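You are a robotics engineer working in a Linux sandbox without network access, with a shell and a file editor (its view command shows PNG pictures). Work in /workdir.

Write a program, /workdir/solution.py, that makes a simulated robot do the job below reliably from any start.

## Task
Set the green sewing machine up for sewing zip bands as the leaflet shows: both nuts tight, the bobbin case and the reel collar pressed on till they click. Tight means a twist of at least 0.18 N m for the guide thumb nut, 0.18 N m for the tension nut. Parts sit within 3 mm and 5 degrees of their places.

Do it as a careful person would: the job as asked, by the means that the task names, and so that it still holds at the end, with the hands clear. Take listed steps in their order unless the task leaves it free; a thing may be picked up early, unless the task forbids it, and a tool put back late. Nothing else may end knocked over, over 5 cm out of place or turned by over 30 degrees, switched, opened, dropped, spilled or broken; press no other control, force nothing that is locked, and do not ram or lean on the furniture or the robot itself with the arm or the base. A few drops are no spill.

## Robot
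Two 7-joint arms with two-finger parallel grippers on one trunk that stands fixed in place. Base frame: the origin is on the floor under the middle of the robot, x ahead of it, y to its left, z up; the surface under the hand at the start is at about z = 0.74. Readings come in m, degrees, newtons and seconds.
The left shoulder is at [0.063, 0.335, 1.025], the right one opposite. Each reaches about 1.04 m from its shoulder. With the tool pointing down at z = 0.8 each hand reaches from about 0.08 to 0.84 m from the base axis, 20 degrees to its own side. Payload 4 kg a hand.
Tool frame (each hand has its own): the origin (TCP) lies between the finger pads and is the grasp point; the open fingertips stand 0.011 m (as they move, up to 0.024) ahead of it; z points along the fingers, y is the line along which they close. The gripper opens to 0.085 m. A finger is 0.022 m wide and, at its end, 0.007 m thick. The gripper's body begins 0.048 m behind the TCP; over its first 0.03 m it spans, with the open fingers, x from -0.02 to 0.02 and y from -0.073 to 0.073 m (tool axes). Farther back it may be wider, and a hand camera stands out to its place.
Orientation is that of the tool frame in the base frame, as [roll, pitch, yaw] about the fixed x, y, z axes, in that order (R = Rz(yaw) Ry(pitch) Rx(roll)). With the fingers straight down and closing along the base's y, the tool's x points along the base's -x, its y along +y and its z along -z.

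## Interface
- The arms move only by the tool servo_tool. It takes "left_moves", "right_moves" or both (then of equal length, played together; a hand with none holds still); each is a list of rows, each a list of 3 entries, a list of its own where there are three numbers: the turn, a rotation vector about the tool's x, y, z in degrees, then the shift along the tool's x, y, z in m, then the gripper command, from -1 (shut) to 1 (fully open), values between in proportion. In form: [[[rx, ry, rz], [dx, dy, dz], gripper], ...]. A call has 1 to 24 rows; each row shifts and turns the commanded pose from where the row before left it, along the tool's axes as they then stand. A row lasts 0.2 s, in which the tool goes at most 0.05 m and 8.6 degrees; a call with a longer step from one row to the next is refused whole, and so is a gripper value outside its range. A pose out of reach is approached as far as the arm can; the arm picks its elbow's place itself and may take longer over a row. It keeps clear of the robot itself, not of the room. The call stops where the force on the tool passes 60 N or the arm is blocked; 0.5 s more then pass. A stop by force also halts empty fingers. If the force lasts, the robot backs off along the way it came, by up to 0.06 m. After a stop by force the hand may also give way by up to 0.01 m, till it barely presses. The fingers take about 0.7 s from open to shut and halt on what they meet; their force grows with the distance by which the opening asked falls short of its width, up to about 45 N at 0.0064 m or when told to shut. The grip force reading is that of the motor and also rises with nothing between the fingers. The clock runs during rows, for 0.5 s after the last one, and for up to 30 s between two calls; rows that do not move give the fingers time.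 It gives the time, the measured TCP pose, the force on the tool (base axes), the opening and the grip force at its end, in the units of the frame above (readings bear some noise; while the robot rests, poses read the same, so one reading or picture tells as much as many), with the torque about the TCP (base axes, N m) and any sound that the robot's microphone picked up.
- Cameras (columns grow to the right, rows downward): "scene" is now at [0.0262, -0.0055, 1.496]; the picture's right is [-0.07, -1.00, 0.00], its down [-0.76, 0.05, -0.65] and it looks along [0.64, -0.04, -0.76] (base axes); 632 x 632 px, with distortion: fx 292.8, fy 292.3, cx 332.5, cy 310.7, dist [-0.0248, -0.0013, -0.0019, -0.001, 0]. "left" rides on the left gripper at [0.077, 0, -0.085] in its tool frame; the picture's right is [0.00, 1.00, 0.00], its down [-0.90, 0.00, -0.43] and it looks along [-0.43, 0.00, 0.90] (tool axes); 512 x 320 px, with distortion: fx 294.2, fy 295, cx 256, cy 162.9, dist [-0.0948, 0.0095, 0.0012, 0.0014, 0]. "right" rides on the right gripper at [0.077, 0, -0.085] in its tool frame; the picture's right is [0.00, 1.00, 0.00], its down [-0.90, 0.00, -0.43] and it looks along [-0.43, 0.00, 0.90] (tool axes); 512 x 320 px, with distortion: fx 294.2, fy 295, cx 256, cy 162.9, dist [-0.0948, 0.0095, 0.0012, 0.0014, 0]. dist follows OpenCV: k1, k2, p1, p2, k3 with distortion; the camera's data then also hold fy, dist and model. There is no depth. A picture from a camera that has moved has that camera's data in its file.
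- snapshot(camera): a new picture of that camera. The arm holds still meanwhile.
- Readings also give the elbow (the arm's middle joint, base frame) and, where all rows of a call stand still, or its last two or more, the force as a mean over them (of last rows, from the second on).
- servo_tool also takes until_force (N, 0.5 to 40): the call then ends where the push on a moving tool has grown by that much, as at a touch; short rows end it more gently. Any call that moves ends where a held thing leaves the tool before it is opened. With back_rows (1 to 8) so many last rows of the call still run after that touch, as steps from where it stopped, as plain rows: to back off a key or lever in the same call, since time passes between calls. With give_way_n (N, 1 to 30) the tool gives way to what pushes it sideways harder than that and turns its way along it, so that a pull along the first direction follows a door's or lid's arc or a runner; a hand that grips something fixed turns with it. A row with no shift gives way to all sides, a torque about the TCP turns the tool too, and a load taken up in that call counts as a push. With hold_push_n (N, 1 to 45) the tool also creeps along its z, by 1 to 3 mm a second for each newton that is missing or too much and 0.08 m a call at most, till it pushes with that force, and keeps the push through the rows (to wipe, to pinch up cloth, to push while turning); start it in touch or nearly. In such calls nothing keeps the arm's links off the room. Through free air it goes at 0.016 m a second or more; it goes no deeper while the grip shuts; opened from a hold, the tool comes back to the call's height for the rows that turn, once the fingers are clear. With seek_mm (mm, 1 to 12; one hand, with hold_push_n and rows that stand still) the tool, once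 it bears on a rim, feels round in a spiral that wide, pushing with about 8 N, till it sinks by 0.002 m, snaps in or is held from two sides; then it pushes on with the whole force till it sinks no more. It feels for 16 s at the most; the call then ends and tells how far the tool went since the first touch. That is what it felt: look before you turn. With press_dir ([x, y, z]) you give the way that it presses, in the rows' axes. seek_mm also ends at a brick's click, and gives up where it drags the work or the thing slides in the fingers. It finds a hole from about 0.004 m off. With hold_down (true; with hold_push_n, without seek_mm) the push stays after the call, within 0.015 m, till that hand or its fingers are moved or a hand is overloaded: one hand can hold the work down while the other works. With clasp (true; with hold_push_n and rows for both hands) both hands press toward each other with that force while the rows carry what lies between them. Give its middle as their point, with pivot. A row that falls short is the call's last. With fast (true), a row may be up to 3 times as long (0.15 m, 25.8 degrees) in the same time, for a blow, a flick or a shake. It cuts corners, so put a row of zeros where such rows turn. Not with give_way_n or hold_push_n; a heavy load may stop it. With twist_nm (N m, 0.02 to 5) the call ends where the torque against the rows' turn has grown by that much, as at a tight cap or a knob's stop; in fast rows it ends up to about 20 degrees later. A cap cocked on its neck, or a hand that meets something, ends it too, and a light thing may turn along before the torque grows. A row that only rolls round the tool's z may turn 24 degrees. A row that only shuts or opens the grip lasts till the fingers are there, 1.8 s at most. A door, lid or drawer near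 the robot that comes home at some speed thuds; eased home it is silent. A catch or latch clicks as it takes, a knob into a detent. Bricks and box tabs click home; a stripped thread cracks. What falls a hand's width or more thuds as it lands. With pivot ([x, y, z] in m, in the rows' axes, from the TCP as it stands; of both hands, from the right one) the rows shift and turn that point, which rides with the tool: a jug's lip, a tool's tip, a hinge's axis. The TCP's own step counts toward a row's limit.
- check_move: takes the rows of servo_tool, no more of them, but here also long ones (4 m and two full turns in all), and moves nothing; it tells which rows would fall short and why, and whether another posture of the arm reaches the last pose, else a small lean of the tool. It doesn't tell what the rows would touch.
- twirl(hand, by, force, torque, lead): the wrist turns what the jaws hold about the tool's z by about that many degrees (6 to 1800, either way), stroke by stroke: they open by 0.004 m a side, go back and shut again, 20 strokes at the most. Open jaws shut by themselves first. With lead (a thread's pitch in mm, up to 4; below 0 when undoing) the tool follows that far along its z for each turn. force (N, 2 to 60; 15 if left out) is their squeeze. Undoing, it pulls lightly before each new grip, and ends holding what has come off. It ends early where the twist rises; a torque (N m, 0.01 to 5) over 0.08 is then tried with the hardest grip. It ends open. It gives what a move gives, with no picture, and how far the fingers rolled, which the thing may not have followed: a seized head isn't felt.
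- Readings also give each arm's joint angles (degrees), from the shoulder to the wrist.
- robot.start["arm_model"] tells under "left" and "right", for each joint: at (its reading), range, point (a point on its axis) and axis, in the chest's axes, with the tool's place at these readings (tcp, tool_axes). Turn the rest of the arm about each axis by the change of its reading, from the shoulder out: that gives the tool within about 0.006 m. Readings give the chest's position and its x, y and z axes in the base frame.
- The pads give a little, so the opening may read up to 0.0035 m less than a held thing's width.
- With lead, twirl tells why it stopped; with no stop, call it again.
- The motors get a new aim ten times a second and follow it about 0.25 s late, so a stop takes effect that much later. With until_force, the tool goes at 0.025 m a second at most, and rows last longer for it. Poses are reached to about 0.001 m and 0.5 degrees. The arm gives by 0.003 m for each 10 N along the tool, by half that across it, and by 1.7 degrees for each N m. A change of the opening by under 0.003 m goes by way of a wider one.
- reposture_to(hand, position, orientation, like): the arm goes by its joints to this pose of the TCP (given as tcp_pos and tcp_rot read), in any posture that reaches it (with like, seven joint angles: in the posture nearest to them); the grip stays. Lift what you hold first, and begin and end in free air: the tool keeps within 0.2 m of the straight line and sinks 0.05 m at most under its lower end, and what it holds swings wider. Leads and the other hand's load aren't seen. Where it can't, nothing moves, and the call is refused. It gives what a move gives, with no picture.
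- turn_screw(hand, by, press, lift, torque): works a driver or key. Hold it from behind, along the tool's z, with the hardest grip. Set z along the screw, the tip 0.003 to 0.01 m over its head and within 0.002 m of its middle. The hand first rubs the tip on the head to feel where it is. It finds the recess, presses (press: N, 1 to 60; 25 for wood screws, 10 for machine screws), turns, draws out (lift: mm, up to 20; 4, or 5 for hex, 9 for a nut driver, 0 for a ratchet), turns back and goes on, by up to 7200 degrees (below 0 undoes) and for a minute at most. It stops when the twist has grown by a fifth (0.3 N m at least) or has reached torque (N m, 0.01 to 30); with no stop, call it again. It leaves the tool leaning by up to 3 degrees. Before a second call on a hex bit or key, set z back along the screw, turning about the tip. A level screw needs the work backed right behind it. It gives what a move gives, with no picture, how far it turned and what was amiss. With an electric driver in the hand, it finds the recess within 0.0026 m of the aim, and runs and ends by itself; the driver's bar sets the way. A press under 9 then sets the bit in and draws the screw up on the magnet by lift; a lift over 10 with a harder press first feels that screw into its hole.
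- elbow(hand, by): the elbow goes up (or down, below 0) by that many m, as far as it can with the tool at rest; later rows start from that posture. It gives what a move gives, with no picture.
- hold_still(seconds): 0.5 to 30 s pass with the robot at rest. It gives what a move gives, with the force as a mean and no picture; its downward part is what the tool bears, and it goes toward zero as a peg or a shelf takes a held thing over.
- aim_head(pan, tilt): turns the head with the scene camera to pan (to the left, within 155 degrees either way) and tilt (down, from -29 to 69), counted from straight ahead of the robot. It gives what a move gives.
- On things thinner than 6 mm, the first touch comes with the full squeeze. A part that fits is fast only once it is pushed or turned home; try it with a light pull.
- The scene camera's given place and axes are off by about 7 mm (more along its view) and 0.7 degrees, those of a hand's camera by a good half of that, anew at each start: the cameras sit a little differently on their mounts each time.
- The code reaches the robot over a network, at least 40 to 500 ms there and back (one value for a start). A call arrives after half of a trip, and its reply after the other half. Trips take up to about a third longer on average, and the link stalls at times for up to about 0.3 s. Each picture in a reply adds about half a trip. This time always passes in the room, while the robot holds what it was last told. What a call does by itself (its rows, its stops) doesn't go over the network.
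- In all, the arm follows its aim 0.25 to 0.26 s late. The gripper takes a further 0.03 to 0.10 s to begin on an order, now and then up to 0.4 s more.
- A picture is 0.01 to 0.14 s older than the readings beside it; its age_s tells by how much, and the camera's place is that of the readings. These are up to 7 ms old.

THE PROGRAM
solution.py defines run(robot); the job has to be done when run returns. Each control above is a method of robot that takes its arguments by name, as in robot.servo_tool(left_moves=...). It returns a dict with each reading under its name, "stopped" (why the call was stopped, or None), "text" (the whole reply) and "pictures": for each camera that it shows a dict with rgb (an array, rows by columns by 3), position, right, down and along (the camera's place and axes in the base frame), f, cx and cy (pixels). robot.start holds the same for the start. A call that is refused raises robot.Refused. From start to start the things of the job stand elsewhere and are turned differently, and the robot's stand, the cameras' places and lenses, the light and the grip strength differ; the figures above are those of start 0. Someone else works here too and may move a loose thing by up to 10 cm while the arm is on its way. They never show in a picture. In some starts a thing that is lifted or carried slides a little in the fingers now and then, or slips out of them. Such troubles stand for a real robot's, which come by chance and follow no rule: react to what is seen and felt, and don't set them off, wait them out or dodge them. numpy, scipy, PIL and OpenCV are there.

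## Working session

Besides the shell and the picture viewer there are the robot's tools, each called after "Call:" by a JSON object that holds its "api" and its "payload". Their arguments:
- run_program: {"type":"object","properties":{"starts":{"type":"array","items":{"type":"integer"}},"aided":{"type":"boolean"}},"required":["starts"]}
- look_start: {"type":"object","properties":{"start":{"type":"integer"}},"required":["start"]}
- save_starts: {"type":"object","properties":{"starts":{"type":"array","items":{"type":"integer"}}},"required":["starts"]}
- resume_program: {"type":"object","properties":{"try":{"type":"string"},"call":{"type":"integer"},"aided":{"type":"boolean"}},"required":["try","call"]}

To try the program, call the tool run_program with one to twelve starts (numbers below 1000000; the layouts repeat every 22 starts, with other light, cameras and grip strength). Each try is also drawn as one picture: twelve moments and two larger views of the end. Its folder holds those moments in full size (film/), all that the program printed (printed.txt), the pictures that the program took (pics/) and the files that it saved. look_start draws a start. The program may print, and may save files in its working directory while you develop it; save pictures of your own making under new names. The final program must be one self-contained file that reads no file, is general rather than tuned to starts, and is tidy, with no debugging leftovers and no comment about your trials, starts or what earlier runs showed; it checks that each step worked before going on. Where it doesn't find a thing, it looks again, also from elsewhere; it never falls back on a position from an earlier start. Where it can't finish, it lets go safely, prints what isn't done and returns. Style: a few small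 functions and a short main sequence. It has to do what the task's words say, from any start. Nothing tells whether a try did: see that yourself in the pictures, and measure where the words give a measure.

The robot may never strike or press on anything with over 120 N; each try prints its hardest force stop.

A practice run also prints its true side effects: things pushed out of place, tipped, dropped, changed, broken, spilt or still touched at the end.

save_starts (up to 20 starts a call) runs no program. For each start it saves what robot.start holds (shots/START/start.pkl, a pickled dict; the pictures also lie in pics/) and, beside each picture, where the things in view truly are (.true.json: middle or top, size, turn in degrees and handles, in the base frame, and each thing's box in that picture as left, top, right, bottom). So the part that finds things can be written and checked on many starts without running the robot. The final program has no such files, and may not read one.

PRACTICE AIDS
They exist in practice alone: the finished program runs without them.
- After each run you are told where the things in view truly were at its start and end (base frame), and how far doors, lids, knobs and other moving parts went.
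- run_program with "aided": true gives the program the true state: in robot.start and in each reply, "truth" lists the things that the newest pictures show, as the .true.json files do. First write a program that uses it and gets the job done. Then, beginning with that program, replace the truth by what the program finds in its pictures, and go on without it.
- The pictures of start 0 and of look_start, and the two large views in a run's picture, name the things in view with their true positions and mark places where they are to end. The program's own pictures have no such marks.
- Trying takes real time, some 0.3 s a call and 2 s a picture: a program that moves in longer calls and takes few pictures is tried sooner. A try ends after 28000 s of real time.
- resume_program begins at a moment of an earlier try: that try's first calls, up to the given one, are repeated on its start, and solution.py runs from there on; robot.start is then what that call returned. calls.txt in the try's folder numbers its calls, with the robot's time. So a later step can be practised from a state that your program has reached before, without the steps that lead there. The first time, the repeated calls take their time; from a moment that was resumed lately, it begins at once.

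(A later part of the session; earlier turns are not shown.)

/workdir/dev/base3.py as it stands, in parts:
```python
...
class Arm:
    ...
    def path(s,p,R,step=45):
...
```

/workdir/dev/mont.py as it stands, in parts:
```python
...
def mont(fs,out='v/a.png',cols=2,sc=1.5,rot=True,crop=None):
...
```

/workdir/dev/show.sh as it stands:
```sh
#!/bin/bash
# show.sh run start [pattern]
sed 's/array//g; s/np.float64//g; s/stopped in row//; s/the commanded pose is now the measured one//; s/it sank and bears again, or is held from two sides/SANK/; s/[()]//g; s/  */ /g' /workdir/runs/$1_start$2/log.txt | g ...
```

```bash
cd /workdir && cat src/b_camera.py; ls runs/031_start0 | head -30; tail -5 runs/031_start0/calls.txt; cat runs/031_start0/printed.txt
```

```text
# ---------------------------------------------------------------- pictures

@dataclass
class Camera:
    """What is learnt about a hand's camera: its pose on the tool and how it shows the table's wood."""
    mount: np.ndarray
    wood: np.ndarray = None


class Shot:
    """A picture of a hand's camera with the tool pose that it was taken from."""

    def __init__(self, picture, camera, tool, opening):
        self.camera, self.tool = camera, tool
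        self.rgb = picture["rgb"].astype(np.float32)
        self.focal = np.array([picture["f"], picture["fy"]])
        self.centre = np.array([picture["cx"], picture["cy"]])
        self.lens = np.array(picture["dist"], float)
        self.clear = np.zeros(self.rgb.shape[:2], np.uint8)
        self.clear[2:-2, 2:-2] = 1
        for piece in finger_outlines(opening):
            hull = cv2.convexHull(self.project(apply(tool, piece)).round().astype(np.int32))
            cv2.fillConvexPoly(self.clear, hull, 0)
        self.clear = cv2.erode(self.clear, np.ones((7, 7), np.uint8))

    @property
    def frame(self):
        return self.tool @ self.camera.mount

    @property
    def eye(self):
        return self.frame[:3, 3]

    def project(self, points):
        frame = self.frame
        local = (points - frame[:3, 3]) @ frame[:3, :3]
        flat = local[..., :2] / np.maximum(local[..., 2:], 1.0)
        r2 = np.minimum((flat ** 2).sum(-1, keepdims=True), 2.0)
        k1, k2, p1, p2 = self.lens[:4]
        skew = np.array([p2, p1])
        bent = flat * (1 + k1 * r2 + k2 * r2 ** 2 + 2 * (flat @ skew)[..., None]) + skew * r2
        return bent * self.focal + self.centre

    def on_level(self, pixels, z):
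        """Where the rays through these pixels come down to the height z."""
        bent = (np.reshape(pixels, (-1, 1, 2)) - self.centre) / self.focal
        flat = cv2.undistortPoints(bent, np.eye(3), self.lens)[:, 0]
        rays = np.c_[flat, np.ones(len(flat))] @ self.frame[:3, :3].T
        return self.eye + rays * ((z - self.eye[2]) / np.minimum(rays[:, 2], -0.05))[:, None]

    def colours(self):
        """Maps from 0 to 1 of how much each pixel shows each material."""
        redness, blueness, light = log_colour(cv2.GaussianBlur(self.rgb, (0, 0), 0.7))
        redness, blueness = redness - self.camera.wood[0], blueness - self.camera.wood[1]
        tint = -redness - 0.38 * blueness - 0.1
        wood = (abs(redness) < 0.08) & (abs(blueness) < 0.2) & (self.clear > 0)
        green = (tint > 0.1) & (abs(blueness - 0.31) < 0.08) & (self.clear > 0)
        light = light - np.median(np.r_[light[wood], light[green] - 0.15, np.median(light)])
        grey = ramp(redness, -0.08, -0.16) * ramp(tint, 0.11, 0.06) * ramp(blueness, 0.62, 0.52)
        ripple = cv2.GaussianBlur(np.maximum(cv2.GaussianBlur(light, (0, 0), 3) - light, 0), (0, 0), 1.5)
        maps = dict(grey=grey, black=grey * ramp(light, 0.1, -0.4), metal=grey * ramp(light, -0.6, -0.25),
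                    cream=grey * ramp(light, -0.4, -0.1) * ramp(blueness, 0.42, 0.34),
                    red=ramp(redness, 0.15, 0.3) * ramp(blueness, -0.05, 0.08),
                    blue=ramp(blueness, 0.48, 0.6) * ramp(redness, -0.3, -0.4),
                    brass=ramp(tint, -0.02, 0.06) * ramp(blueness, 0.0, -0.15),
                    wire=0.6 * ramp(redness, 0.05, -0.2) + 0.8 * ramp(ripple, 0, 0.25),
                    wood=ramp(abs(redness), 0.14, 0.08) * ramp(tint, 0.0, -0.04))
        return {name: (values * self.clear).astype(np.float32) for name, values in maps.items()}

    def grain(self):
        """The direction across the picture's edges as a vector of twice the angle, near 0 where there is no edge."""
        down, right = np.gradient(cv2.GaussianBlur(self.rgb, (0, 0), 0.6), axis=(0, 1))
        xx, yy, xy = (right * right).sum(-1), (down * down).sum(-1), (right * down).sum(-1)
        scale = self.clear / (cv2.dilate(xx + yy, np.ones((5, 5))) + 8)
        return cv2.GaussianBlur(np.dstack([(xx - yy) * scale, 2 * xy * scale]), (0, 0), 0.9)

    def sees(self, points, solids=()):
        seen = read(self.clear, self.project(points), cv2.INTER_NEAREST) > 0
        for solid in solids:
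            seen &= ~solid.hides(self.eye, points)
        return seen


def ramp(values, zero, one):
    return np.clip((values - zero) / (one - zero), 0, 1)


def log_colour(rgb):
    red, green, blue = np.moveaxis(np.log(rgb + 4), -1, 0)
    return red - green, blue - green, green


def learn_wood(shots):
    """Sets the colour of the table's wood for the camera of these shots; other colours count from it."""
    redness, blueness, _ = log_colour(np.vstack([shot.rgb[shot.clear > 0][::7] for shot in shots]))
    brown = (redness > 0.15) & (redness < 0.7) & (blueness < -0.2)
    shots[0].camera.wood = np.median(redness[brown]), np.median(blueness[brown])


def read(image, pixels, interpolation=cv2.INTER_LINEAR):
    """The image's values at an array of pixels of any shape; 0 outside."""
    flat = np.clip(pixels, -9, 9999).astype(np.float32).reshape(len(pixels), -1, 2)
    values = cv2.remap(image, flat, None, interpolation)
    return values.reshape(pixels.shape[:-1] + image.shape[2:])


def edge_offsets(strength, steps, reach):
    """Picks a peak in each row of edge strengths, favouring near ones; gives its offset and strength."""
    inner = strength[:, 1:-1]
    peaks = inner * ((inner >= strength[:, 2:]) & (inner > strength[:, :-2]))
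    best = np.argmax(peaks * np.exp(-(steps[1:-1] / reach) ** 2), axis=1) + 1
    a, b, c = (strength[np.arange(len(best)), best + i] for i in (-1, 0, 1))
    fine = np.clip(0.5 * (a - c) / np.minimum(a - 2 * b + c, -1e-6), -1, 1)
    return steps[best] + fine * (steps[1] - steps[0]), b * (peaks.max(1) > 0)


def slopes(image, pixels, normals, reach):
    """The image's change per pixel along the normals, out to reach on both sides."""
    steps = np.arange(-reach - 1, reach + 1.01, 0.5)
    line = pixels[:, None] + normals[:, None] * steps[:, None]
    sideways = (normals[:, ::-1] * [1, -1])[:, None]
    profile = sum(read(image, line + k * sideways, cv2.INTER_CUBIC) for k in (-1, 0, 1)) / 3
    return profile[:, 2:] - profile[:, :-2], steps[1:-1]


def robust_step(jacobian, offsets, weights, spread, prior, slack):
    """The change of the unknowns that best explains the offsets, and draws them by prior within slack."""
    step = np.zeros(len(prior))
    for _ in range(6):
        w = weights / (1 + ((offsets - jacobian @ step) / spread) ** 2)
        step = np.linalg.solve(jacobian.T @ (jacobian * w[:, None]) + np.diag(slack ** -2.0),
                               jacobian.T @ (w * offsets) + prior / slack ** 2)
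    return step


def pixel_shifts(shot, points, normals, frame):
    """How far the points' pixels go along the normals per mm and per degree that frame moves in itself."""
    local, base = apply(inverse(frame), points), shot.project(points)
    moves = list(np.eye(3)) + [np.cross(axis, local) * np.pi / 180 for axis in np.eye(3)]
    return np.stack([((shot.project(apply(frame, local + 0.01 * move)) - base) * normals).sum(1) / 0.01
                     for move in moves], axis=1)


# ---------------------------------------------------------------- finding the machine

def greenness(shot):
    redness, blueness, _ = log_colour(shot.rgb)
    return ramp(redness - shot.camera.wood[0], -0.12, -0.34) * ramp(blueness - shot.camera.wood[1], 0.52, 0.42)


def rough_machine(shots):
    """The bed is the long patch that is green from every side."""
    grid = np.stack(np.meshgrid(np.arange(250, 1000, 4.0), np.arange(-560, 560, 4.0), [TABLE + BED]), -1)[:, :, 0]
    seen = np.array([shot.sees(grid) for shot in shots])
    green = np.array([read(greenness(shot), shot.project(grid)) > 0.5 for shot in shots]) & seen
    patch = ((green.sum(0) > 0.75 * seen.sum(0)) & (seen.sum(0) >= 3)).astype(np.float32)
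    best = (0, None)
    for yaw in range(-135, -44, 3):
        axes = turn([0, 0, yaw])
        local = np.abs(np.stack(np.meshgrid(*[np.arange(-220, 221, 4.0)] * 2, [0]), -1)[:, :, 0] @ axes)
        outside = np.maximum(local[..., 0] - 180, local[..., 1] - 88)
        kernel = (outside < 0) / np.sum(outside < 0) - (abs(outside - 15) < 15) / np.sum(abs(outside - 15) < 15)
        match = cv2.filter2D(patch, -1, kernel, borderType=cv2.BORDER_CONSTANT)
        if match.max() > best[0]:
            best = (match.max(), pose([*grid.reshape(-1, 3)[match.argmax(), :2], TABLE], axes))
    if best[0] < 0.4:
        raise Trouble("the sewing machine is not in sight")
    return best[1]


def machine_edges(eye):
    """Sharp edges of the machine as seen from eye, in its frame: points, directions, and +1 or -1 where
    it is known that the picture gets brighter or darker outward."""
    def loop(points, per_side, sign):
        ways = np.roll(points, -1, 0) - points
        share = (np.arange(per_side)[:, None, None] + 0.5) / per_side
        return np.c_[(points + share * ways).reshape(-1, 3), np.tile(ways, (per_side, 1)),
                     np.full(per_side * len(points), sign)]

    def square(centre, half, z):
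        return np.c_[centre + half * np.array([[-1, -1], [1, -1], [1, 1], [-1, 1]]), np.full(4, z)]

    rows = [loop(square((0, 0), np.array([180, 88]), BED), 30, 0), loop(square(BAY, 33.75, BED), 12, 1),
            loop(ring(32.1, 14, REEL_POST), 1, 0)]
    rows += [loop(ring(5.9, 13.7, bolt, 8), 1, 0) for bolt in BOLTS]
    for centre, radius, zs in ((REEL_POST, 5, (25, 55)), (CONE_POST, 5, (30, 75)), (TOP_POST, 3, (222, 245))):
        aside = np.cross(UP, np.r_[centre, 0] - eye)
        for side in (-1, 1):
            rows += [[*(np.r_[centre, z] + aside * side * radius / length(aside)), *UP, 0] for z in np.linspace(*zs, 8)]
    rows = np.vstack(rows)
    return rows[:, :3], rows[:, 3:6] / length(rows[:, 3:6])[:, None], rows[:, 6]


def fit_machine(shots, machine):
    """Fits the machine's pose and both cameras' mounts to the machine's edges in all the shots."""
    cameras = list({id(shot.camera): shot.camera for shot in shots}.values())
    slack = np.r_[50, 50, 1e-3, 1e-3, 1e-3, 10, np.tile([4, 4, 6, 0.5, 0.5, 0.5], len(cameras))]
    moved = np.zeros(len(slack))
    for reach in (16, 10, 6, 4, 3, 2, 2):
        solids, equations = [solid.moved(machine) for solid in BODY], []
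        for shot in shots:
            eye = apply(inverse(machine), shot.eye)
            points, ways, signs = machine_edges(eye)
            if reach > 5:
                points, ways, signs = points[:120], ways[:120], signs[:120]
                points[np.cross(ways, eye - points)[:, 2] < 0, 2] = 10
            points, ahead = apply(machine, points), apply(machine, points + ways)
            seen = shot.sees(points, solids)
            if seen.sum() < 10:
                continue
            points, pixels, signs = points[seen], shot.project(points[seen]), signs[seen, None]
            along = shot.project(ahead[seen]) - pixels
            normals = along[:, ::-1] * [-1, 1] / length(along)[:, None]
            if reach > 5:
                change, steps = slopes(greenness(shot), pixels, normals, reach)
                strength = np.maximum(-60 * change, 0)
            else:
                change, steps = slopes(shot.rgb, pixels, normals, reach)
                strength = np.where(signs == 0, length(change), np.maximum(signs * change.sum(-1) / 1.7, 0))
            offsets, strength = edge_offsets(strength, steps, reach)
            jacobian = np.zeros((len(points), len(slack)))
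            jacobian[:, :6] = pixel_shifts(shot, points, normals, machine)
            column = 6 + 6 * [camera is shot.camera for camera in cameras].index(True)
            jacobian[:, column:column + 6] = -pixel_shifts(shot, points, normals, shot.frame)
            equations.append(np.c_[jacobian, offsets, np.clip(strength / 12 - 0.2, 0, 1)])
        equations = np.vstack(equations)
        jacobian, offsets, weights = equations[:, :-2], equations[:, -2], equations[:, -1]
        step = robust_step(jacobian, offsets, weights * 4, 0.2 * reach, -moved, slack)
        moved += step
        machine = machine @ pose(step[:3], step[3:6])
        for camera, change in zip(cameras, step[6:].reshape(-1, 6)):
            camera.mount = camera.mount @ pose(change[:3], change[3:])
    misfit = np.median(abs(offsets[weights > 0.3]))
    if misfit > 0.8:
        raise Trouble("the sewing machine's edges do not fit")
    DEBUG.update(moved=moved, misfit=misfit, n=(weights > 0.3).sum())
    return machine
calls.txt
film
film.png
log.txt
pics
printed.txt
s000.pkl
s001.pkl
s002.pkl
s003.pkl
s004.pkl
s005.pkl
s006.pkl
s007.pkl
s008.pkl
s009.pkl
s010.pkl
s011.pkl
s012.pkl
s013.pkl
s014.pkl
s015.pkl
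s016.pkl
s017.pkl
s018.pkl
s019.pkl
s020.pkl
s021.pkl
s022.pkl
s023.pkl
840 1627.6 s servo_tool
841 1630.0 s servo_tool
842 1631.1 s hold_still
843 1631.2 s snapshot
844 1635.3 s servo_tool
```

```bash
cd /workdir && for s in 0 7 21; do echo == $s; dev/show.sh 031 $s 'TROUBLE|lowered|pressed|sought|MOVE' | awk '/cover/{exit} {print}'; done; for s in 0 7 21; do echo == $s;  dev/show.sh 031 $s 'TROUBLE|lowered|pressed|sought|MOVE' | tail -5; done; ls start0 start0/pics; ls runs | tail -20
```

```text
== 0
[ 149] MOVE fit bobbin case left w 33.5 lean -25 tilt 0 [475, 140, 770, 170, -25, 4] 16 0.3 0.0 -> [594, 52, 788, 235, -14, -20] 10 2.7 0.0
[ 170] TROUBLE bobbin case the fingers have no proper hold of it
[ 188] MOVE fit bobbin case left w 33.5 lean -25 tilt 0 [476, 139, 770, 170, -25, 4] 16 0.6 0.0 -> [594, 52, 788, 235, -14, -20] 10 2.7 0.0
[ 221] lowered True short 0.5 [-0.7 0.6 1.5] {'None'}
[ 222] pressed short 0.1 [0.4 0. 1.7] {'None'}
[ 226] sought short 0.1 [-0.3 0.8] 3 left hand: SANK; {'None', 'snap'}
[ 227] lowered True short 0.2 [-0.5 -0.2 0.5] {'None', 'pop', 'snap'}
[ 228] pressed short 0.1 [ 0.3 -1. 0.2] {'None', 'pop', 'snap'}
[ 245] MOVE set_down large bobbin left w 25.6 lean -6 tilt 4 [465, 311, 787, 212, -1, -1] 16 0.9 0.0 -> [400, 0, 771, 60, 3, 5] 10 0.0 0.0
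[ 293] MOVE fit large bobbin left w 25.6 lean -18 tilt 0 [398, -1, 773, 60, 9, 16] 16 0.0 0.0 -> [593, 50, 794, 245, -8, -16] 10 0.2 0.0
[ 328] lowered True short -0.2 [-0.3 -0.1 0.7] {'snap'}
[ 329] pressed short -0.2 [-4.3 1.1 11.8] {'None', 'snap'}
== 7
[ 166] MOVE fit bobbin case left w 33.5 lean -25 tilt 0 [739, 77, 770, 270, 0, -25] 16 0.0 0.0 -> [595, 51, 788, 230, -16, -19] 10 2.2 0.0
[ 200] lowered True short -0.7 [ 0.8 -0.1 -1.6] {'snap'}
[ 201] pressed short -0.8 [-4. 2.3 10.2] {'snap', 'None'}
[ 225] MOVE fit large bobbin left w 25.6 lean -18 tilt 0 [556, 317, 789, 180, -18, 0] 16 0.0 0.0 -> [593, 49, 794, 240, -9, -16] 10 0.2 0.0
[ 260] lowered True short 0.1 [ 0.4 -0.2 0.2] {'None'}
[ 261] pressed short -0.1 [-2.9 1.4 11.1] {'None'}
[ 280] sought short -0.1 [0.9 1.1] None {'None'}
[ 281] lowered True short 0.0 [ 0.1 -1. 0.3] {'None'}
[ 283] pressed short 0.0 [-0.4 -2.6 1.9] {'None'}
[ 302] sought short 0.0 [0.7 1.4] None {'None'}
[ 303] lowered True short -0.1 [1. 0.2 0.1] {'pop', 'None'}
[ 304] pressed short -0.3 [-2.7 1.9 11.9] {'pop', 'None', 'snap'}
== 21
[ 199] MOVE set_down tension spring left w 13.2 lean -18 tilt 0 [597, 146, 791, 240, -9, -16] 16 1.1 0.0 -> [399, -1, 772, 45, 13, 13] 10 0.0 0.0
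[ 260] MOVE set_down bobbin case right w 33.5 lean -6 tilt 25 [474, 223, 773, 177, 19, -1] 16 0.2 0.0 -> [380, -80, 768, 225, -4, -4] 10 0.1 0.0
[ 314] MOVE fit bobbin case left w 33.5 lean -25 tilt 0 [385, -80, 770, 180, -25, 0] 16 0.0 0.0 -> [594, 152, 788, 235, -14, -20] 10 2.7 0.0
[ 355] lowered True short -0.4 [ 0.5 2.3 -1.6] {'snap'}
[ 356] pressed short -0.4 [-3.4 4.7 10. ] {'snap', 'None'}
[ 376] MOVE fit large bobbin left w 25.6 lean -18 tilt 0 [534, 407, 789, 180, -18, 0] 16 0.0 0.0 -> [593, 149, 794, 245, -8, -16] 10 0.2 0.0
[ 394] TROUBLE large bobbin the fingers have no proper hold of it
[ 413] MOVE fit large bobbin left w 25.6 lean -18 tilt 0 [533, 407, 789, 180, -18, 0] 16 0.0 0.0 -> [593, 149, 794, 245, -8, -16] 10 0.2 0.0
[ 445] lowered True short 10.2 [-0.3 -0.6 0.2] {'None'}
[ 450] sought short -0.5 [-0.4 0.3] 3 left hand: SANK; {'None'}
[ 451] lowered True short -0.5 [ 0.1 -0.6 -0.2] {'None'}
[ 452] pressed short -0.5 [-0.6 -0.1 0.9] {'None'}
[ 471] sought short -0.1 [ 0.9 -0.5] None {'None'}
[ 472] lowered True short -0.7 [-1.6 1.3 0.3] {'None'}
[ 474] pressed short -0.7 [-0.6 1.3 1.3] {'None'}
[ 481] sought short -0.7 [-0.9 -1.1] 3 left hand: SANK; {'pop', 'None'}
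[ 482] lowered True short -0.7 [0. 0.6 1. ] {'snap', 'pop', 'None'}
[ 484] pressed short -0.8 [-0.3 1. 1.3] {'snap', 'pop', 'None'}
== 0
[1596] MOVE fit reel collar left w 27.4 lean 0 tilt 0 [546, 219, 777, 260, 0, 0] 16 0.0 0.0 -> [552, 142, 814, 225, 0, 0] 10 0.0 0.0
[1622] lowered True short 10.6 [-1.3 0.3 0.5] {'None'}
[1624] sought short -0.2 [-0.5 -0.6] 3 left hand: SANK; {'None', 'snap'}
[1625] lowered True short -0.2 [ 0. -0.5 1.2] {'None', 'snap'}
[1626] pressed short -0.2 [ 0.1 -0.3 0.2] {'None', 'snap'}
== 7
[1620] MOVE fit zip reel left w 55.7 lean 25 tilt 0 [771, -59, 775, 130, 16, -19] 16 0.0 0.0 -> [550, 139, 789, 240, 12, 22] 10 0.0 0.0
[1658] lowered True short -0.0 [0.6 0.9 1.1] {'None'}
[1678] MOVE fit reel collar left w 27.4 lean 0 tilt 0 [623, 120, 779, 270, 0, 0] 16 0.4 0.0 -> [552, 142, 814, 240, 0, 0] 10 0.0 0.0
[1708] lowered True short -0.4 [ 1.5 0.2 -0.5] {'snap'}
[1710] pressed short -0.4 [0.3 2.8 0.5] {'snap', 'None'}
== 21
[1612] MOVE fit zip reel right w 55.7 lean 18 tilt 0 [779, -9, 774, 200, 17, 6] 16 0.0 0.0 -> [552, 242, 788, 245, 8, 16] 10 0.0 0.0
[1664] lowered True short -0.1 [-0.1 0. -0.1] {'None'}
[1690] MOVE fit reel collar left w 27.4 lean 0 tilt 0 [705, 233, 769, 180, 0, 0] 16 0.0 0.0 -> [552, 242, 814, 245, 0, 0] 10 0.0 0.0
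[1720] lowered True short -0.1 [ 1.4 -1.6 -0.1] {'snap'}
[1721] pressed short -0.1 [ 0.3 -3. 0.9] {'snap', 'None'}
start0:
pics

start0/pics:
000_left.json
000_left.png
000_right.json
000_right.png
000_scene.json
000_scene.png
029_start2
029_start3
029_start5
029_start6
029_start7
029_start8
029_start9
030_start12
030_start13
030_start14
030_start15
030_start16
030_start17
030_start18
030_start19
030_start20
030_start21
031_start0
031_start21
031_start7
```

```bash
cd /workdir && ls v dev | head -120; grep -n . runs/031_start0/calls.txt | awk -F' ' '{print}' | sed -n '118,150p'
```

```text
dev:
R.pkl
ba.py
base0.py
base1.py
base2.py
base3.py
build.py
cal.pkl
collect.py
data.py
geo.pkl
geo.py
geo2.py
hooks.py
kin0.py
lib.py
lib2.py
meas.py
mont.py
show.sh
t0.py
t_avg.py
t_close.py
t_col.py
t_conf.py
t_crops.py
t_dims.py
t_find.py
t_gal.py
t_machine.py
t_one.py
t_plan.py
t_recal.py
t_rims.py
t_survey.py
truth.pkl

v:
a.png
all0.png
all1.png
all2.png
b.png
c.png
118:118 244.3 s servo_tool
119:119 245.4 s hold_still
120:120 245.4 s snapshot
121:121 249.5 s servo_tool
122:122 254.3 s servo_tool
123:123 255.4 s hold_still
124:124 255.5 s snapshot
125:125 257.4 s servo_tool
126:126 260.4 s servo_tool
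127:127 262.3 s servo_tool
128:128 264.7 s servo_tool
129:129 270.2 s servo_tool
130:130 271.0 s servo_tool
131:131 272.8 s elbow
132:132 276.0 s servo_tool
133:133 277.2 s servo_tool
134:134 279.6 s servo_tool
135:135 283.1 s servo_tool
136:136 284.6 s elbow
137:137 286.2 s servo_tool
138:138 287.3 s hold_still
139:139 287.4 s snapshot
140:140 292.0 s servo_tool
141:141 293.1 s hold_still
142:142 293.1 s snapshot
143:143 296.8 s servo_tool
144:144 299.8 s servo_tool
145:145 300.9 s hold_still
146:146 301.0 s snapshot
147:147 302.9 s servo_tool
148:148 305.9 s servo_tool
149:149 307.6 s servo_tool
150:150 310.0 s servo_tool
```

```bash
cd /workdir && ls runs | head -30; for r in 001 002 003 004; do ls runs/${r}_start0 runs/${r}_start0/pics | head -30; done
```

```text
003_start0
004_start0
005_start0
006_start0
007_start0
008_start0
009_start0
010_start0
011_start0
012_start0
013_start0
014_start0
015_start0
016_start0
017_start0
018_start0
019_start0
020_start0
021_start0
022_start0
023_start0
024_start0
025_start1
025_start2
026_start0
026_start10
026_start11
026_start3
026_start4
026_start5
runs/003_start0:
calls.txt
film
film.png
pics
printed.txt
solution.py

runs/003_start0/pics:
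000_left.json
000_left.png
000_right.json
000_right.png
000_scene.json
000_scene.png
002_left.json
002_left.png
004_left.json
004_left.png
007_right.json
007_right.png
008_scene.json
008_scene.png
runs/004_start0:
calls.txt
film
film.png
pics
printed.txt
solution.py

runs/004_start0/pics:
000_left.json
000_left.png
000_right.json
000_right.png
000_scene.json
000_scene.png
002_left.json
002_left.png
004_left.json
004_left.png
007_left.json
007_left.png
009_left.json
009_left.png
011_left.json
011_left.png
014_left.json
014_left.png
016_left.json
016_left.pngls: cannot access 'runs/001_start0': No such file or directory
ls: cannot access 'runs/001_start0/pics': No such file or directory
ls: cannot access 'runs/002_start0': No such file or directory
ls: cannot access 'runs/002_start0/pics': No such file or directory
```

```bash
cd /workdir && find runs/00[3-6]_start0 -name '*.png' | grep -v film | head -40
```

```text
runs/003_start0/pics/002_left.png
runs/003_start0/pics/000_scene.png
runs/003_start0/pics/000_left.png
runs/003_start0/pics/004_left.png
runs/003_start0/pics/000_right.png
runs/003_start0/pics/007_right.png
runs/003_start0/pics/008_scene.png
runs/004_start0/pics/014_left.png
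runs/004_start0/pics/002_left.png
runs/004_start0/pics/000_scene.png
runs/004_start0/pics/000_left.png
runs/004_start0/pics/004_left.png
runs/004_start0/pics/011_left.png
runs/004_start0/pics/000_right.png
runs/004_start0/pics/007_left.png
runs/004_start0/pics/009_left.png
runs/004_start0/pics/016_left.png
runs/005_start0/pics/014_left.png
runs/005_start0/pics/024_left.png
runs/005_start0/pics/034_right.png
runs/005_start0/pics/032_right.png
runs/005_start0/pics/000_scene.png
runs/005_start0/pics/028_left.png
runs/005_start0/pics/000_left.png
runs/005_start0/pics/008_left.png
runs/005_start0/pics/039_right.png
runs/005_start0/pics/049_right.png
runs/005_start0/pics/047_right.png
runs/005_start0/pics/012_left.png
runs/005_start0/pics/036_right.png
runs/005_start0/pics/000_right.png
runs/005_start0/pics/017_left.png
runs/005_start0/pics/010_left.png
runs/005_start0/pics/043_right.png
runs/005_start0/pics/019_left.png
runs/005_start0/pics/005_left.png
runs/005_start0/pics/041_right.png
runs/005_start0/pics/003_left.png
runs/005_start0/pics/021_left.png
runs/005_start0/pics/026_left.png
```

```bash
cd /workdir && cat dev/mont.py && python -c "
import sys; sys.path.insert(0,'dev')
from mont import mont
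import glob
mont(sorted(glob.glob('runs/004_start0/pics/0[01][1-9]_left.png')),'v/a.png',3,1)
"
```

```text
import sys,cv2,numpy as np,glob
def mont(fs,out='v/a.png',cols=2,sc=1.5,rot=True,crop=None):
    ims=[]
    for f in fs:
        im=cv2.imread(f)
        if crop: im=im[crop[1]:crop[3],crop[0]:crop[2]]
        if rot and 'scene' not in f: im=im[::-1,::-1]
        im=cv2.resize(im,None,fx=sc,fy=sc,interpolation=cv2.INTER_CUBIC)
        cv2.putText(im,f.split('/')[-1][:-4],(4,16),0,0.5,(0,255,255),1)
        ims.append(im)
    h=max(i.shape[0] for i in ims);w=max(i.shape[1] for i in ims)
    ims=[cv2.copyMakeBorder(i,0,h-i.shape[0],0,w-i.shape[1],0) for i in ims]
    while len(ims)%cols: ims.append(ims[0]*0)
    cv2.imwrite(out,np.vstack([np.hstack(ims[i:i+cols]) for i in range(0,len(ims),cols)]))
```

View /workdir/v/a.png

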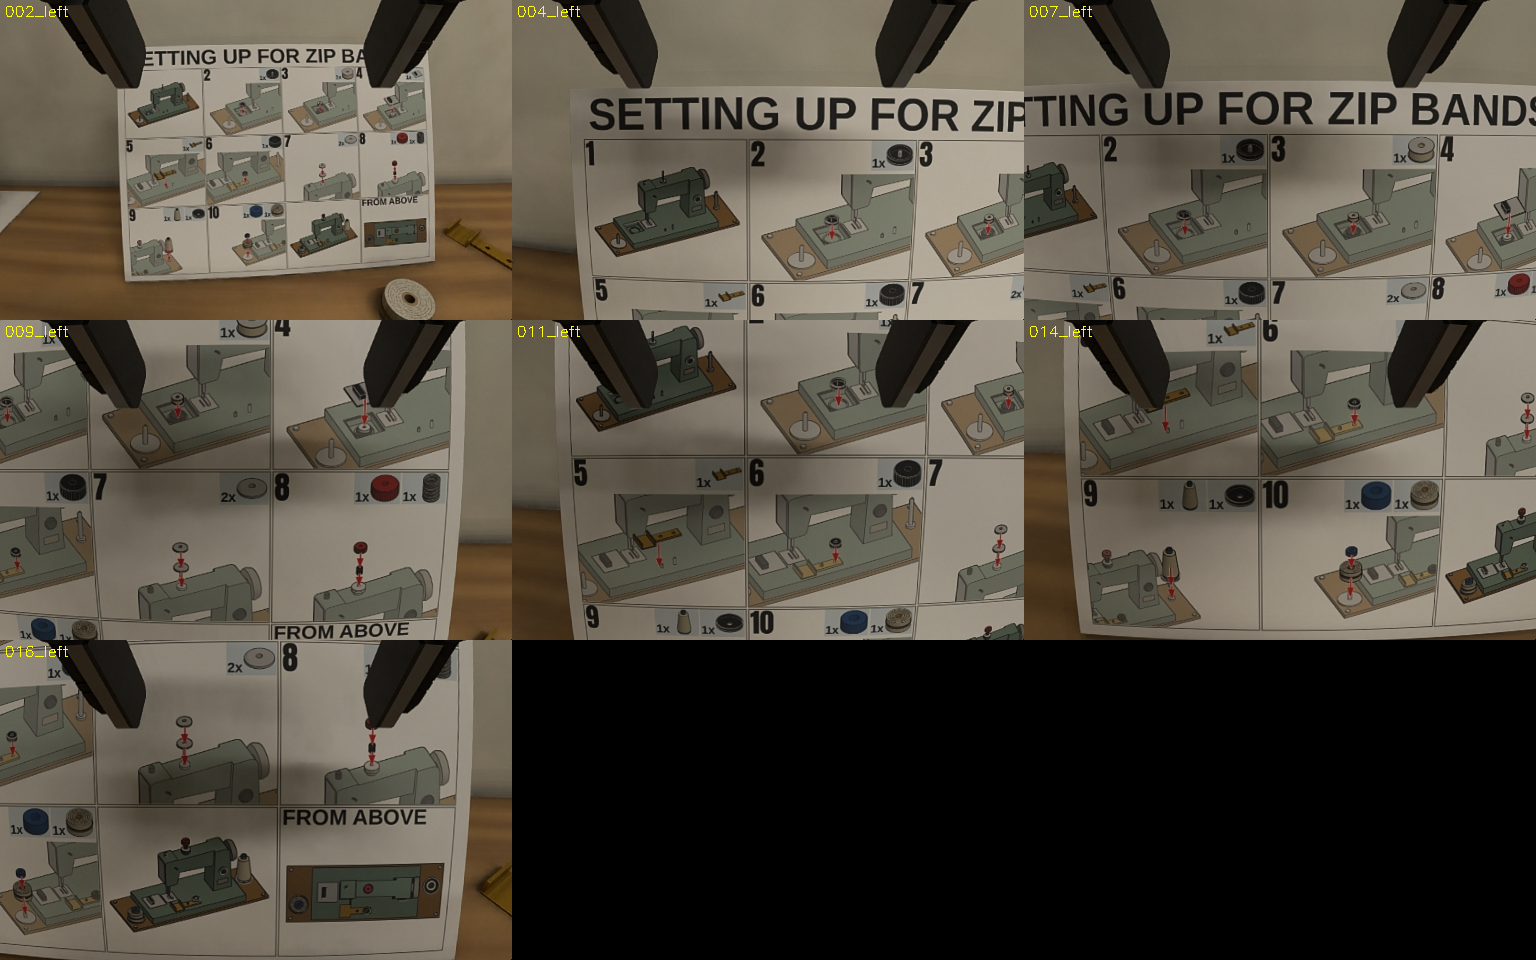

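```bash
cd /workdir && dev/show.sh 031 0 | sed -n '1,22p'; awk '$2>148 && $2<176' runs/031_start0/calls.txt | tr '\n' ';'; echo; dev/show.sh 031 21 | grep -A6 '376\]'; awk '$2>376 && $2<400' runs/031_start21/calls.txt | tr '\n' ';'; cat dev/build.py
```

```text
[ 104] machine [587.1 -79.7 740. ] misfit 0.19
[ 149] inspect bobbin case [472. 140. 741.] -> [470.9, 140.5, 740. ], 0, 'sure 0.74', 'shots', 20, 'true', [ 1.1, -0.5, -0.5], 0, None
[ 149] MOVE fit bobbin case left w 33.5 lean -25 tilt 0 [475, 140, 770, 170, -25, 4] 16 0.3 0.0 -> [594, 52, 788, 235, -14, -20] 10 2.7 0.0
[ 163] hover bobbin case support 0.74 [ 0.4 -1. -0. ]
[ 170] TROUBLE bobbin case the fingers have no proper hold of it
[ 188] inspect bobbin case [471. 140. 740.] -> [471.8, 139.3, 740. ], 0, 'sure 0.63', 'shots', 23, 'true', [-0.8, 0.7, -0.5], 0, None
[ 188] MOVE fit bobbin case left w 33.5 lean -25 tilt 0 [476, 139, 770, 170, -25, 4] 16 0.6 0.0 -> [594, 52, 788, 235, -14, -20] 10 2.7 0.0
[ 199] hover bobbin case support 0.76 [-1.3 -0. -0. ]
[ 216] in hand bobbin case support 0.47 [-0.7 0.3 -0. ] tilt 1.4 true [ 0.5, -0.1, -0.1], 0, None
[ 221] lowered True short 0.5 [-0.7 0.6 1.5] {'None'}
[ 222] pressed short 0.1 [0.4 0. 1.7] {'None'}
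[ 226] sought short 0.1 [-0.3 0.8] 3 left hand: SANK; {'None', 'snap'}
[ 227] lowered True short 0.2 [-0.5 -0.2 0.5] {'None', 'pop', 'snap'}
[ 228] pressed short 0.1 [ 0.3 -1. 0.2] {'None', 'pop', 'snap'}
[ 233] seated bobbin case support 0.63 [ 0.3 -0.8 -0.5] tilt 2.1 true [ 0.1, -0.3, -0.9], 0, None
[ 245] inspect large bobbin [466. 311. 756.] -> [466.7, 311.6, 756. ], 4, 'sure 0.67', 'shots', 28, 'true', [-0.4, 0.6, -0.6], 0, None
[ 245] MOVE set_down large bobbin left w 25.6 lean -6 tilt 4 [465, 311, 787, 212, -1, -1] 16 0.9 0.0 -> [400, 0, 771, 60, 3, 5] 10 0.0 0.0
[ 255] hover large bobbin support 0.73 [-0.1 -0.3 -0. ]
[ 293] inspect large bobbin [400. -0. 740.] -> [398.9, -0. , 740. ], 0, 'sure 0.70', 'shots', 31, 'true', [ 1.1, -0. , -0.6], 0, None
[ 293] MOVE fit large bobbin left w 25.6 lean -18 tilt 0 [398, -1, 773, 60, 9, 16] 16 0.0 0.0 -> [593, 50, 794, 245, -8, -16] 10 0.2 0.0
[ 301] hover large bobbin support 0.74 [ 0.2 0.1 -0. ]
[ 323] in hand large bobbin support 0.58 [-0.4 0.4 0.1] tilt 0.8 true [-0. , -0.2, 0.3], 0, None
70 149.0 s hold_still;71 149.1 s snapshot;72 153.5 s servo_tool;73 158.9 s servo_tool;74 160.6 s servo_tool;75 162.0 s elbow;76 163.2 s hold_still;77 163.3 s snapshot;78 165.2 s servo_tool;79 168.2 s servo_tool;80 169.6 s servo_tool;81 171.2 s servo_tool;82 173.7 s servo_tool;
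[ 376] inspect large bobbin [532. 407. 756.] -> [532.4, 406.8, 756. ], 0, 'sure 0.81', 'shots', 39, 'true', [-0.4, 0.2, -0.6], 0, None
[ 376] MOVE fit large bobbin left w 25.6 lean -18 tilt 0 [534, 407, 789, 180, -18, 0] 16 0.0 0.0 -> [593, 149, 794, 245, -8, -16] 10 0.2 0.0
[ 388] hover large bobbin support 0.81 [-0.7 0.1 -0. ]
[ 394] TROUBLE large bobbin the fingers have no proper hold of it
[ 413] inspect large bobbin [532. 406. 740.] -> [531.6, 406.6, 756. ], 0, 'sure 0.80', 'shots', 42, 'true', [ 0.3, -0.6, -0.6], 0, None
[ 413] MOVE fit large bobbin left w 25.6 lean -18 tilt 0 [533, 407, 789, 180, -18, 0] 16 0.0 0.0 -> [593, 149, 794, 245, -8, -16] 10 0.2 0.0
[ 423] hover large bobbin support 0.76 [-0.5 -0.4 -0. ]
[ 441] in hand large bobbin support 0.58 [-0.3 0.1 -0.1] tilt 0.8 true [-0. , -0.3, -0.1], 1, None
174 376.4 s hold_still;175 376.5 s snapshot;176 380.0 s servo_tool;177 385.5 s servo_tool;178 386.7 s servo_tool;179 387.9 s hold_still;180 388.0 s snapshot;181 390.0 s servo_tool;182 393.1 s servo_tool;183 394.5 s servo_tool;184 396.2 s servo_tool;185 398.6 s servo_tool;import glob,sys
s=''.join(open(f).read() for f in sorted(glob.glob('/workdir/src/[a-y]_*.py')))
for f in sys.argv[1:]: s+='\n\n'+open(f).read()
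open('/workdir/solution.py','w').write(s)
```

```bash
cd /workdir && cp solution.py /tmp/solution_031.py && cat > solution.py <<'E'
def run(robot):
    s=robot.start
    print({k:v for k,v in s.items() if k.startswith('left') or k in('stopped','clock','heard')})
    for _ in range(2):
        r=robot.hold_still(seconds=0.5)
        print(r['clock'],r['left_opening'],r['left_gripper_force'],r['left_force'])
E
```

```text
(no output)
```

Call:
{"api": "resume_program", "payload": {"try": "031_start0", "call": 80}}

```text
start 0: the program ran to its end; ended at 171 s after 2 calls; force stops 0; side effects: zm case is still touched; picture: runs/032_start0/film.png
truly, at the start (base frame, m): large bobbin middle [0.466, 0.312, 0.761], turned -93.0 degrees; bay cover plate middle [0.629, 0.423, 0.747], turned -84.0 degrees; zip guide middle [0.826, -0.108, 0.747], turned -148.0 degrees; tension disc middle [0.512, -0.429, 0.759], turned -104.0 degrees; tension disc middle [0.496, -0.495, 0.759], turned -104.0 degrees; tension spring middle [0.524, 0.368, 0.749], turned 91.0 degrees; cone dish middle [0.647, -0.468, 0.761], turned -104.0 degrees; small thread cone middle [0.791, -0.473, 0.791], turned 84.0 degrees; zip reel middle [0.73, 0.063, 0.755], turned -177.0 degrees; bobbin case middle [0.472, 0.14, 0.746], turned -14.0 degrees; guide thumb nut middle [0.527, -0.29, 0.758], turned 103.0 degrees; tension nut middle [0.453, 0.086, 0.748], turned 75.0 degrees; reel collar middle [0.546, 0.22, 0.754], turned -20.0 degrees
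truly, at the end (base frame, m): large bobbin middle [0.466, 0.312, 0.761], turned -93.0 degrees; bay cover plate middle [0.629, 0.423, 0.747], turned -84.0 degrees; zip guide middle [0.826, -0.108, 0.747], turned -148.0 degrees; tension disc middle [0.512, -0.429, 0.759], turned -104.0 degrees; tension disc middle [0.496, -0.495, 0.759], turned -104.0 degrees; tension spring middle [0.524, 0.368, 0.749], turned 91.0 degrees; cone dish middle [0.647, -0.468, 0.761], turned -104.0 degrees; small thread cone middle [0.791, -0.473, 0.791], turned 84.0 degrees; zip reel middle [0.73, 0.063, 0.755], turned -177.0 degrees; bobbin case middle [0.471, 0.139, 0.746], turned -13.0 degrees; guide thumb nut middle [0.527, -0.29, 0.758], turned 103.0 degrees; tension nut middle [0.453, 0.086, 0.748], turned 75.0 degrees; reel collar middle [0.546, 0.22, 0.754], turned -20.0 degrees; parts block middle [0.534, 0.275, 0.748], turned -93.0 degrees; leaflet middle [0.885, 0.202, 0.873], turned -86.0 degrees; parts block middle [0.572, -0.48, 0.748], turned -104.0 degrees
{'stopped': None, 'clock': 168.7, 'left_tcp_pos': [0.4774, 0.1394, 0.7746], 'left_tcp_rot': [179.7, 24.8, -10.2], 'left_force': [2.0, -0.2, 7.5], 'left_mean force': [0.88, 0.23, 4.44], 'left_ft_torque': [-0.02, 0.0, 0.01], 'left_opening': 0.0252, 'left_gripper_force': 0.2, 'left_joint angles': [27.6, 56.0, 12.5, 75.5, -14.5, 74.8, -1.1], 'left_elbow': [0.3726, 0.1756, 1.2596], "left joints allow a turn about the tool's z of": [230.0, -200.0]}
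169.8 0.0252 0.7 [0.8, 0.4, 6.1]
170.9 0.0253 0.2 [1.2, 0.4, 7.4]
```

Call:
{"api": "resume_program", "payload": {"try": "031_start0", "call": 79}}

```text
start 0: the program ran to its end; ended at 170 s after 2 calls; force stops 0; side effects: none; picture: runs/033_start0/film.png
truly, at the start (base frame, m): large bobbin middle [0.466, 0.312, 0.761], turned -93.0 degrees; bay cover plate middle [0.629, 0.423, 0.747], turned -84.0 degrees; zip guide middle [0.826, -0.108, 0.747], turned -148.0 degrees; tension disc middle [0.512, -0.429, 0.759], turned -104.0 degrees; tension disc middle [0.496, -0.495, 0.759], turned -104.0 degrees; tension spring middle [0.524, 0.368, 0.749], turned 91.0 degrees; cone dish middle [0.647, -0.468, 0.761], turned -104.0 degrees; small thread cone middle [0.791, -0.473, 0.791], turned 84.0 degrees; zip reel middle [0.73, 0.063, 0.755], turned -177.0 degrees; bobbin case middle [0.472, 0.14, 0.746], turned -14.0 degrees; guide thumb nut middle [0.527, -0.29, 0.758], turned 103.0 degrees; tension nut middle [0.453, 0.086, 0.748], turned 75.0 degrees; reel collar middle [0.546, 0.22, 0.754], turned -20.0 degrees
truly, at the end (base frame, m): large bobbin middle [0.466, 0.312, 0.761], turned -93.0 degrees; bay cover plate middle [0.629, 0.423, 0.747], turned -84.0 degrees; zip guide middle [0.826, -0.108, 0.747], turned -148.0 degrees; tension disc middle [0.512, -0.429, 0.759], turned -104.0 degrees; tension disc middle [0.496, -0.495, 0.759], turned -104.0 degrees; tension spring middle [0.524, 0.368, 0.749], turned 91.0 degrees; cone dish middle [0.647, -0.468, 0.761], turned -104.0 degrees; small thread cone middle [0.791, -0.473, 0.791], turned 84.0 degrees; zip reel middle [0.73, 0.063, 0.755], turned -177.0 degrees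; bobbin case middle [0.472, 0.14, 0.746], turned -14.0 degrees; guide thumb nut middle [0.527, -0.29, 0.758], turned 103.0 degrees; tension nut middle [0.453, 0.086, 0.748], turned 75.0 degrees; reel collar middle [0.546, 0.22, 0.754], turned -20.0 degrees; parts block middle [0.534, 0.275, 0.748], turned -93.0 degrees; leaflet middle [0.885, 0.202, 0.873], turned -86.0 degrees; parts block middle [0.572, -0.48, 0.748], turned -104.0 degrees
{'stopped': None, 'clock': 167.4, 'left_tcp_pos': [0.4756, 0.1398, 0.7715], 'left_tcp_rot': [179.8, 25.1, -10.2], 'left_force': [0.6, -0.7, 0.5], 'left_ft_torque': [-0.02, 0.0, 0.0], 'left_opening': 0.0492, 'left_gripper_force': 0.1, 'left_joint angles': [27.6, 56.3, 12.5, 75.7, -14.5, 74.6, -1.1], 'left_elbow': [0.3736, 0.1724, 1.2571], "left joints allow a turn about the tool's z of": [230.0, -200.0]}
168.5 0.0492 0.1 [0.6, 0.2, -0.8]
169.6 0.0492 0.1 [-0.2, 0.4, -0.5]
```

```bash
cd /workdir && for s in 0 7 21; do echo == $s; dev/show.sh 031 $s 'twist' | awk '{printf "%s@%s ", $(NF-2), $NF} END{print ""}'; dev/show.sh 031 $s 'in hand' | sed 's/in hand//; s/support//; s/^\[[ 0-9]*\]//' ; done
```

```text
== 0
0.10@2167 0.10@2170 0.15@2173 0.13@2176 0.23@2179 0.32@2182 0.28@2185 0.35@2188 0.31@2191 0.43@2194 0.38@2197 0.05@2160 0.08@2163 0.07@2166 0.12@2169 0.11@2172 0.15@2175 0.24@2178 0.04@2181 0.26@2184 0.27@2187 0.23@2190 0.36@2193 0.29@2196 0.40@2199 0.34@2202 0.49@2205 
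  bobbin case  0.47 [-0.7 0.3 -0. ] tilt 1.4 true [ 0.5, -0.1, -0.1], 0, None
  large bobbin  0.58 [-0.4 0.4 0.1] tilt 0.8 true [-0. , -0.2, 0.3], 0, None
  bay cover plate  0.46 [ 0.3 0.2 -0.3] tilt 0.2 true [ 0.5, 0.4, -0.5], 0, -0.2
  zip guide  0.62 [-0.2 -0.1 -0.3] tilt 1.0 true [ 0.4, -0.2, -0.6], 0, -0.0
  guide thumb nut  0.60 [ 0.1 -0.2 -0.3] tilt 0.8 true [ 0.8, -0.2, -0.2], 1, None
  tension disc  0.51 [-0.3 -0. -0.3] tilt 1.2 true [ 0.2, 0.6, -1. ], 0, None
  tension disc  0.46 [ 0.2 -0.1 -0.3] tilt 1.5 true [ 0.3, -0.6, -0.3], 1, None
  tension spring  0.31 [-0.3 0.1 -0.1] tilt 0.7 true [-0.1, 0.6, -0.2], 0, None
  tension nut  0.62 [-0.5 -0.2 -0.5] tilt 0.6 true [-0.4, -0.4, 0.4], 1, None
  cone dish  0.58 [-0.6 -0.1 0.1] tilt 0.7 true [-0. , -0.5, -0. ], 0, None
  small thread cone  0.52 [ 0.5 0.1 -0.6] tilt 0.7 true [-0.3, 0.6, 0.1], 1, None
  zip reel  0.66 [-1.2 0.5 -0.2] tilt 0.4 true [-0.5, -0.2, -0.1], 0, None
  reel collar  0.73 [0.3 0.4 0.1] tilt 1.9 true [ 0.8, -0.2, 0.1], 0, None
== 7
0.16@2175 0.18@2178 0.24@2181 0.34@2184 0.31@2187 0.39@2190 0.37@2193 0.45@2196 0.37@2199 0.45@2202 0.12@2178 0.13@2181 0.14@2184 0.13@2187 0.24@2190 0.20@2193 0.18@2196 0.30@2199 0.28@2202 0.32@2205 0.30@2208 0.36@2211 0.19@2215 0.17@2218 0.37@2221 0.38@2224 0.51@2227 0.44@2230 0.39@2233 0.47@2236 
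  bobbin case  0.50 [-0.7 0.2 0.2] tilt 1.8 true [-0.1, 0.4, 0.2], 0, None
  large bobbin  0.73 [-0.2 0.2 0. ] tilt 1.2 true [-0.9, 0.3, 0.1], 1, None
  bay cover plate  0.45 [ 0.4 0.1 -0.8] tilt 0.8 true [ 0.6, 0.2, -0.5], 0, -0.3
  zip guide  0.66 [-0.1 -0.5 -0.4] tilt 1.4 true [ 0.7, -0.6, -0.9], 0, 0.1
  guide thumb nut  0.64 [-1.7 -0. -0.6] tilt 1.0 true [-0.6, 0.4, -0.8], 1, None
  tension disc  0.63 [ 0.5 0.1 -0.3] tilt 1.5 true [-0.1, -0. , 2.2], 1, None
  tension disc  0.50 [ 0.2 0. -0.7] tilt 3.5 true [ 0.8, 0.7, -0.6], 1, None
  tension spring  0.50 [-0.1 0. 0.3] tilt 0.3 true [ 0.7, 0.5, -0.1], 0, None
  tension nut  0.72 [-0.5 -0. -0.3] tilt 0.2 true [ 0.6, -0.1, 0.3], 0, None
  cone dish  0.67 [-0.2 -0. -0.2] tilt 0.7 true [ 0.9, 0.2, -0.4], 0, None
  small thread cone  0.45 [-2.3 0. 0.5] tilt 0.8 true [ 1. , -0.2, 0.2], 0, None
  zip reel  0.72 [1.2 0.1 0.3] tilt 1.9 true [0.9, 0.1, 0.1], 0, None
  reel collar  0.76 [-0.1 0.1 0.1] tilt 1.8 true [-0. , 0.5, -0.1], 1, None
== 21
0.25@2178 0.30@2181 0.30@2184 0.30@2187 0.42@2190 0.11@2162 0.07@2165 0.09@2168 0.18@2171 0.15@2174 0.16@2177 0.22@2180 0.21@2183 0.25@2186 0.30@2189 0.28@2192 0.35@2195 0.37@2203 0.34@2206 0.41@2209 0.41@2212 0.37@2215 0.36@2218 0.28@2221 0.29@2224 0.28@2227 0.22@2230 0.15@2233 0.12@2236 0.22@2240 0.16@2243 0.17@2246 0.14@2249 0.32@2252 0.44@2255 0.51@2258 
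  bobbin case  0.51 [-1. 0.1 0.2] tilt 1.6 true [-0.1, -0.1, 0.2], 0, None
  large bobbin  0.58 [-0.3 0.1 -0.1] tilt 0.8 true [-0. , -0.3, -0.1], 1, None
  bay cover plate  0.52 [-0. 0.1 -0.5] tilt 0.3 true [-0.3, -0.4, -0.3], 0, 0.1
  zip guide  0.63 [-0.9 -0.5 0.2] tilt 1.6 true [-0.7, -0.9, 0.2], 0, -0.1
  guide thumb nut  0.59 [-0.4 0.1 -0.4] tilt 0.4 true [ 0.9, -0.4, -0.4], 0, None
  tension disc  0.48 [ 0.5 0.1 -0.1] tilt 0.7 true [0.4, 0.4, 0.2], 1, None
  tension disc  0.56 [-0.9 0.1 -0.3] tilt 1.2 true [-0.2, -0.4, -0.3], 1, None
  tension spring  0.51 [-0.2 0. -0.1] tilt 1.2 true [ 1.4, 0.4, -1.1], 0, None
  tension nut  0.64 [-1. 0.1 -0.2] tilt 1.1 true [ 0.7, -0.2, 0.3], 0, None
  cone dish  0.57 [-0.5 0.1 -0.2] tilt 0.6 true [ 0.1, -0.4, 0.3], 1, None
  small thread cone  0.46 [-2.2 0. 0.3] tilt 1.0 true [ 1. , -0.4, 0.1], 0, None
  zip reel  0.71 [-0.5 0.1 -0.2] tilt 0.4 true [0.4, 0.1, 0.3], 0, None
  reel collar  0.74 [-0.6 0.1 0.4] tilt 0.2 true [ 0.2, -0.3, 0.5], 0, None
```

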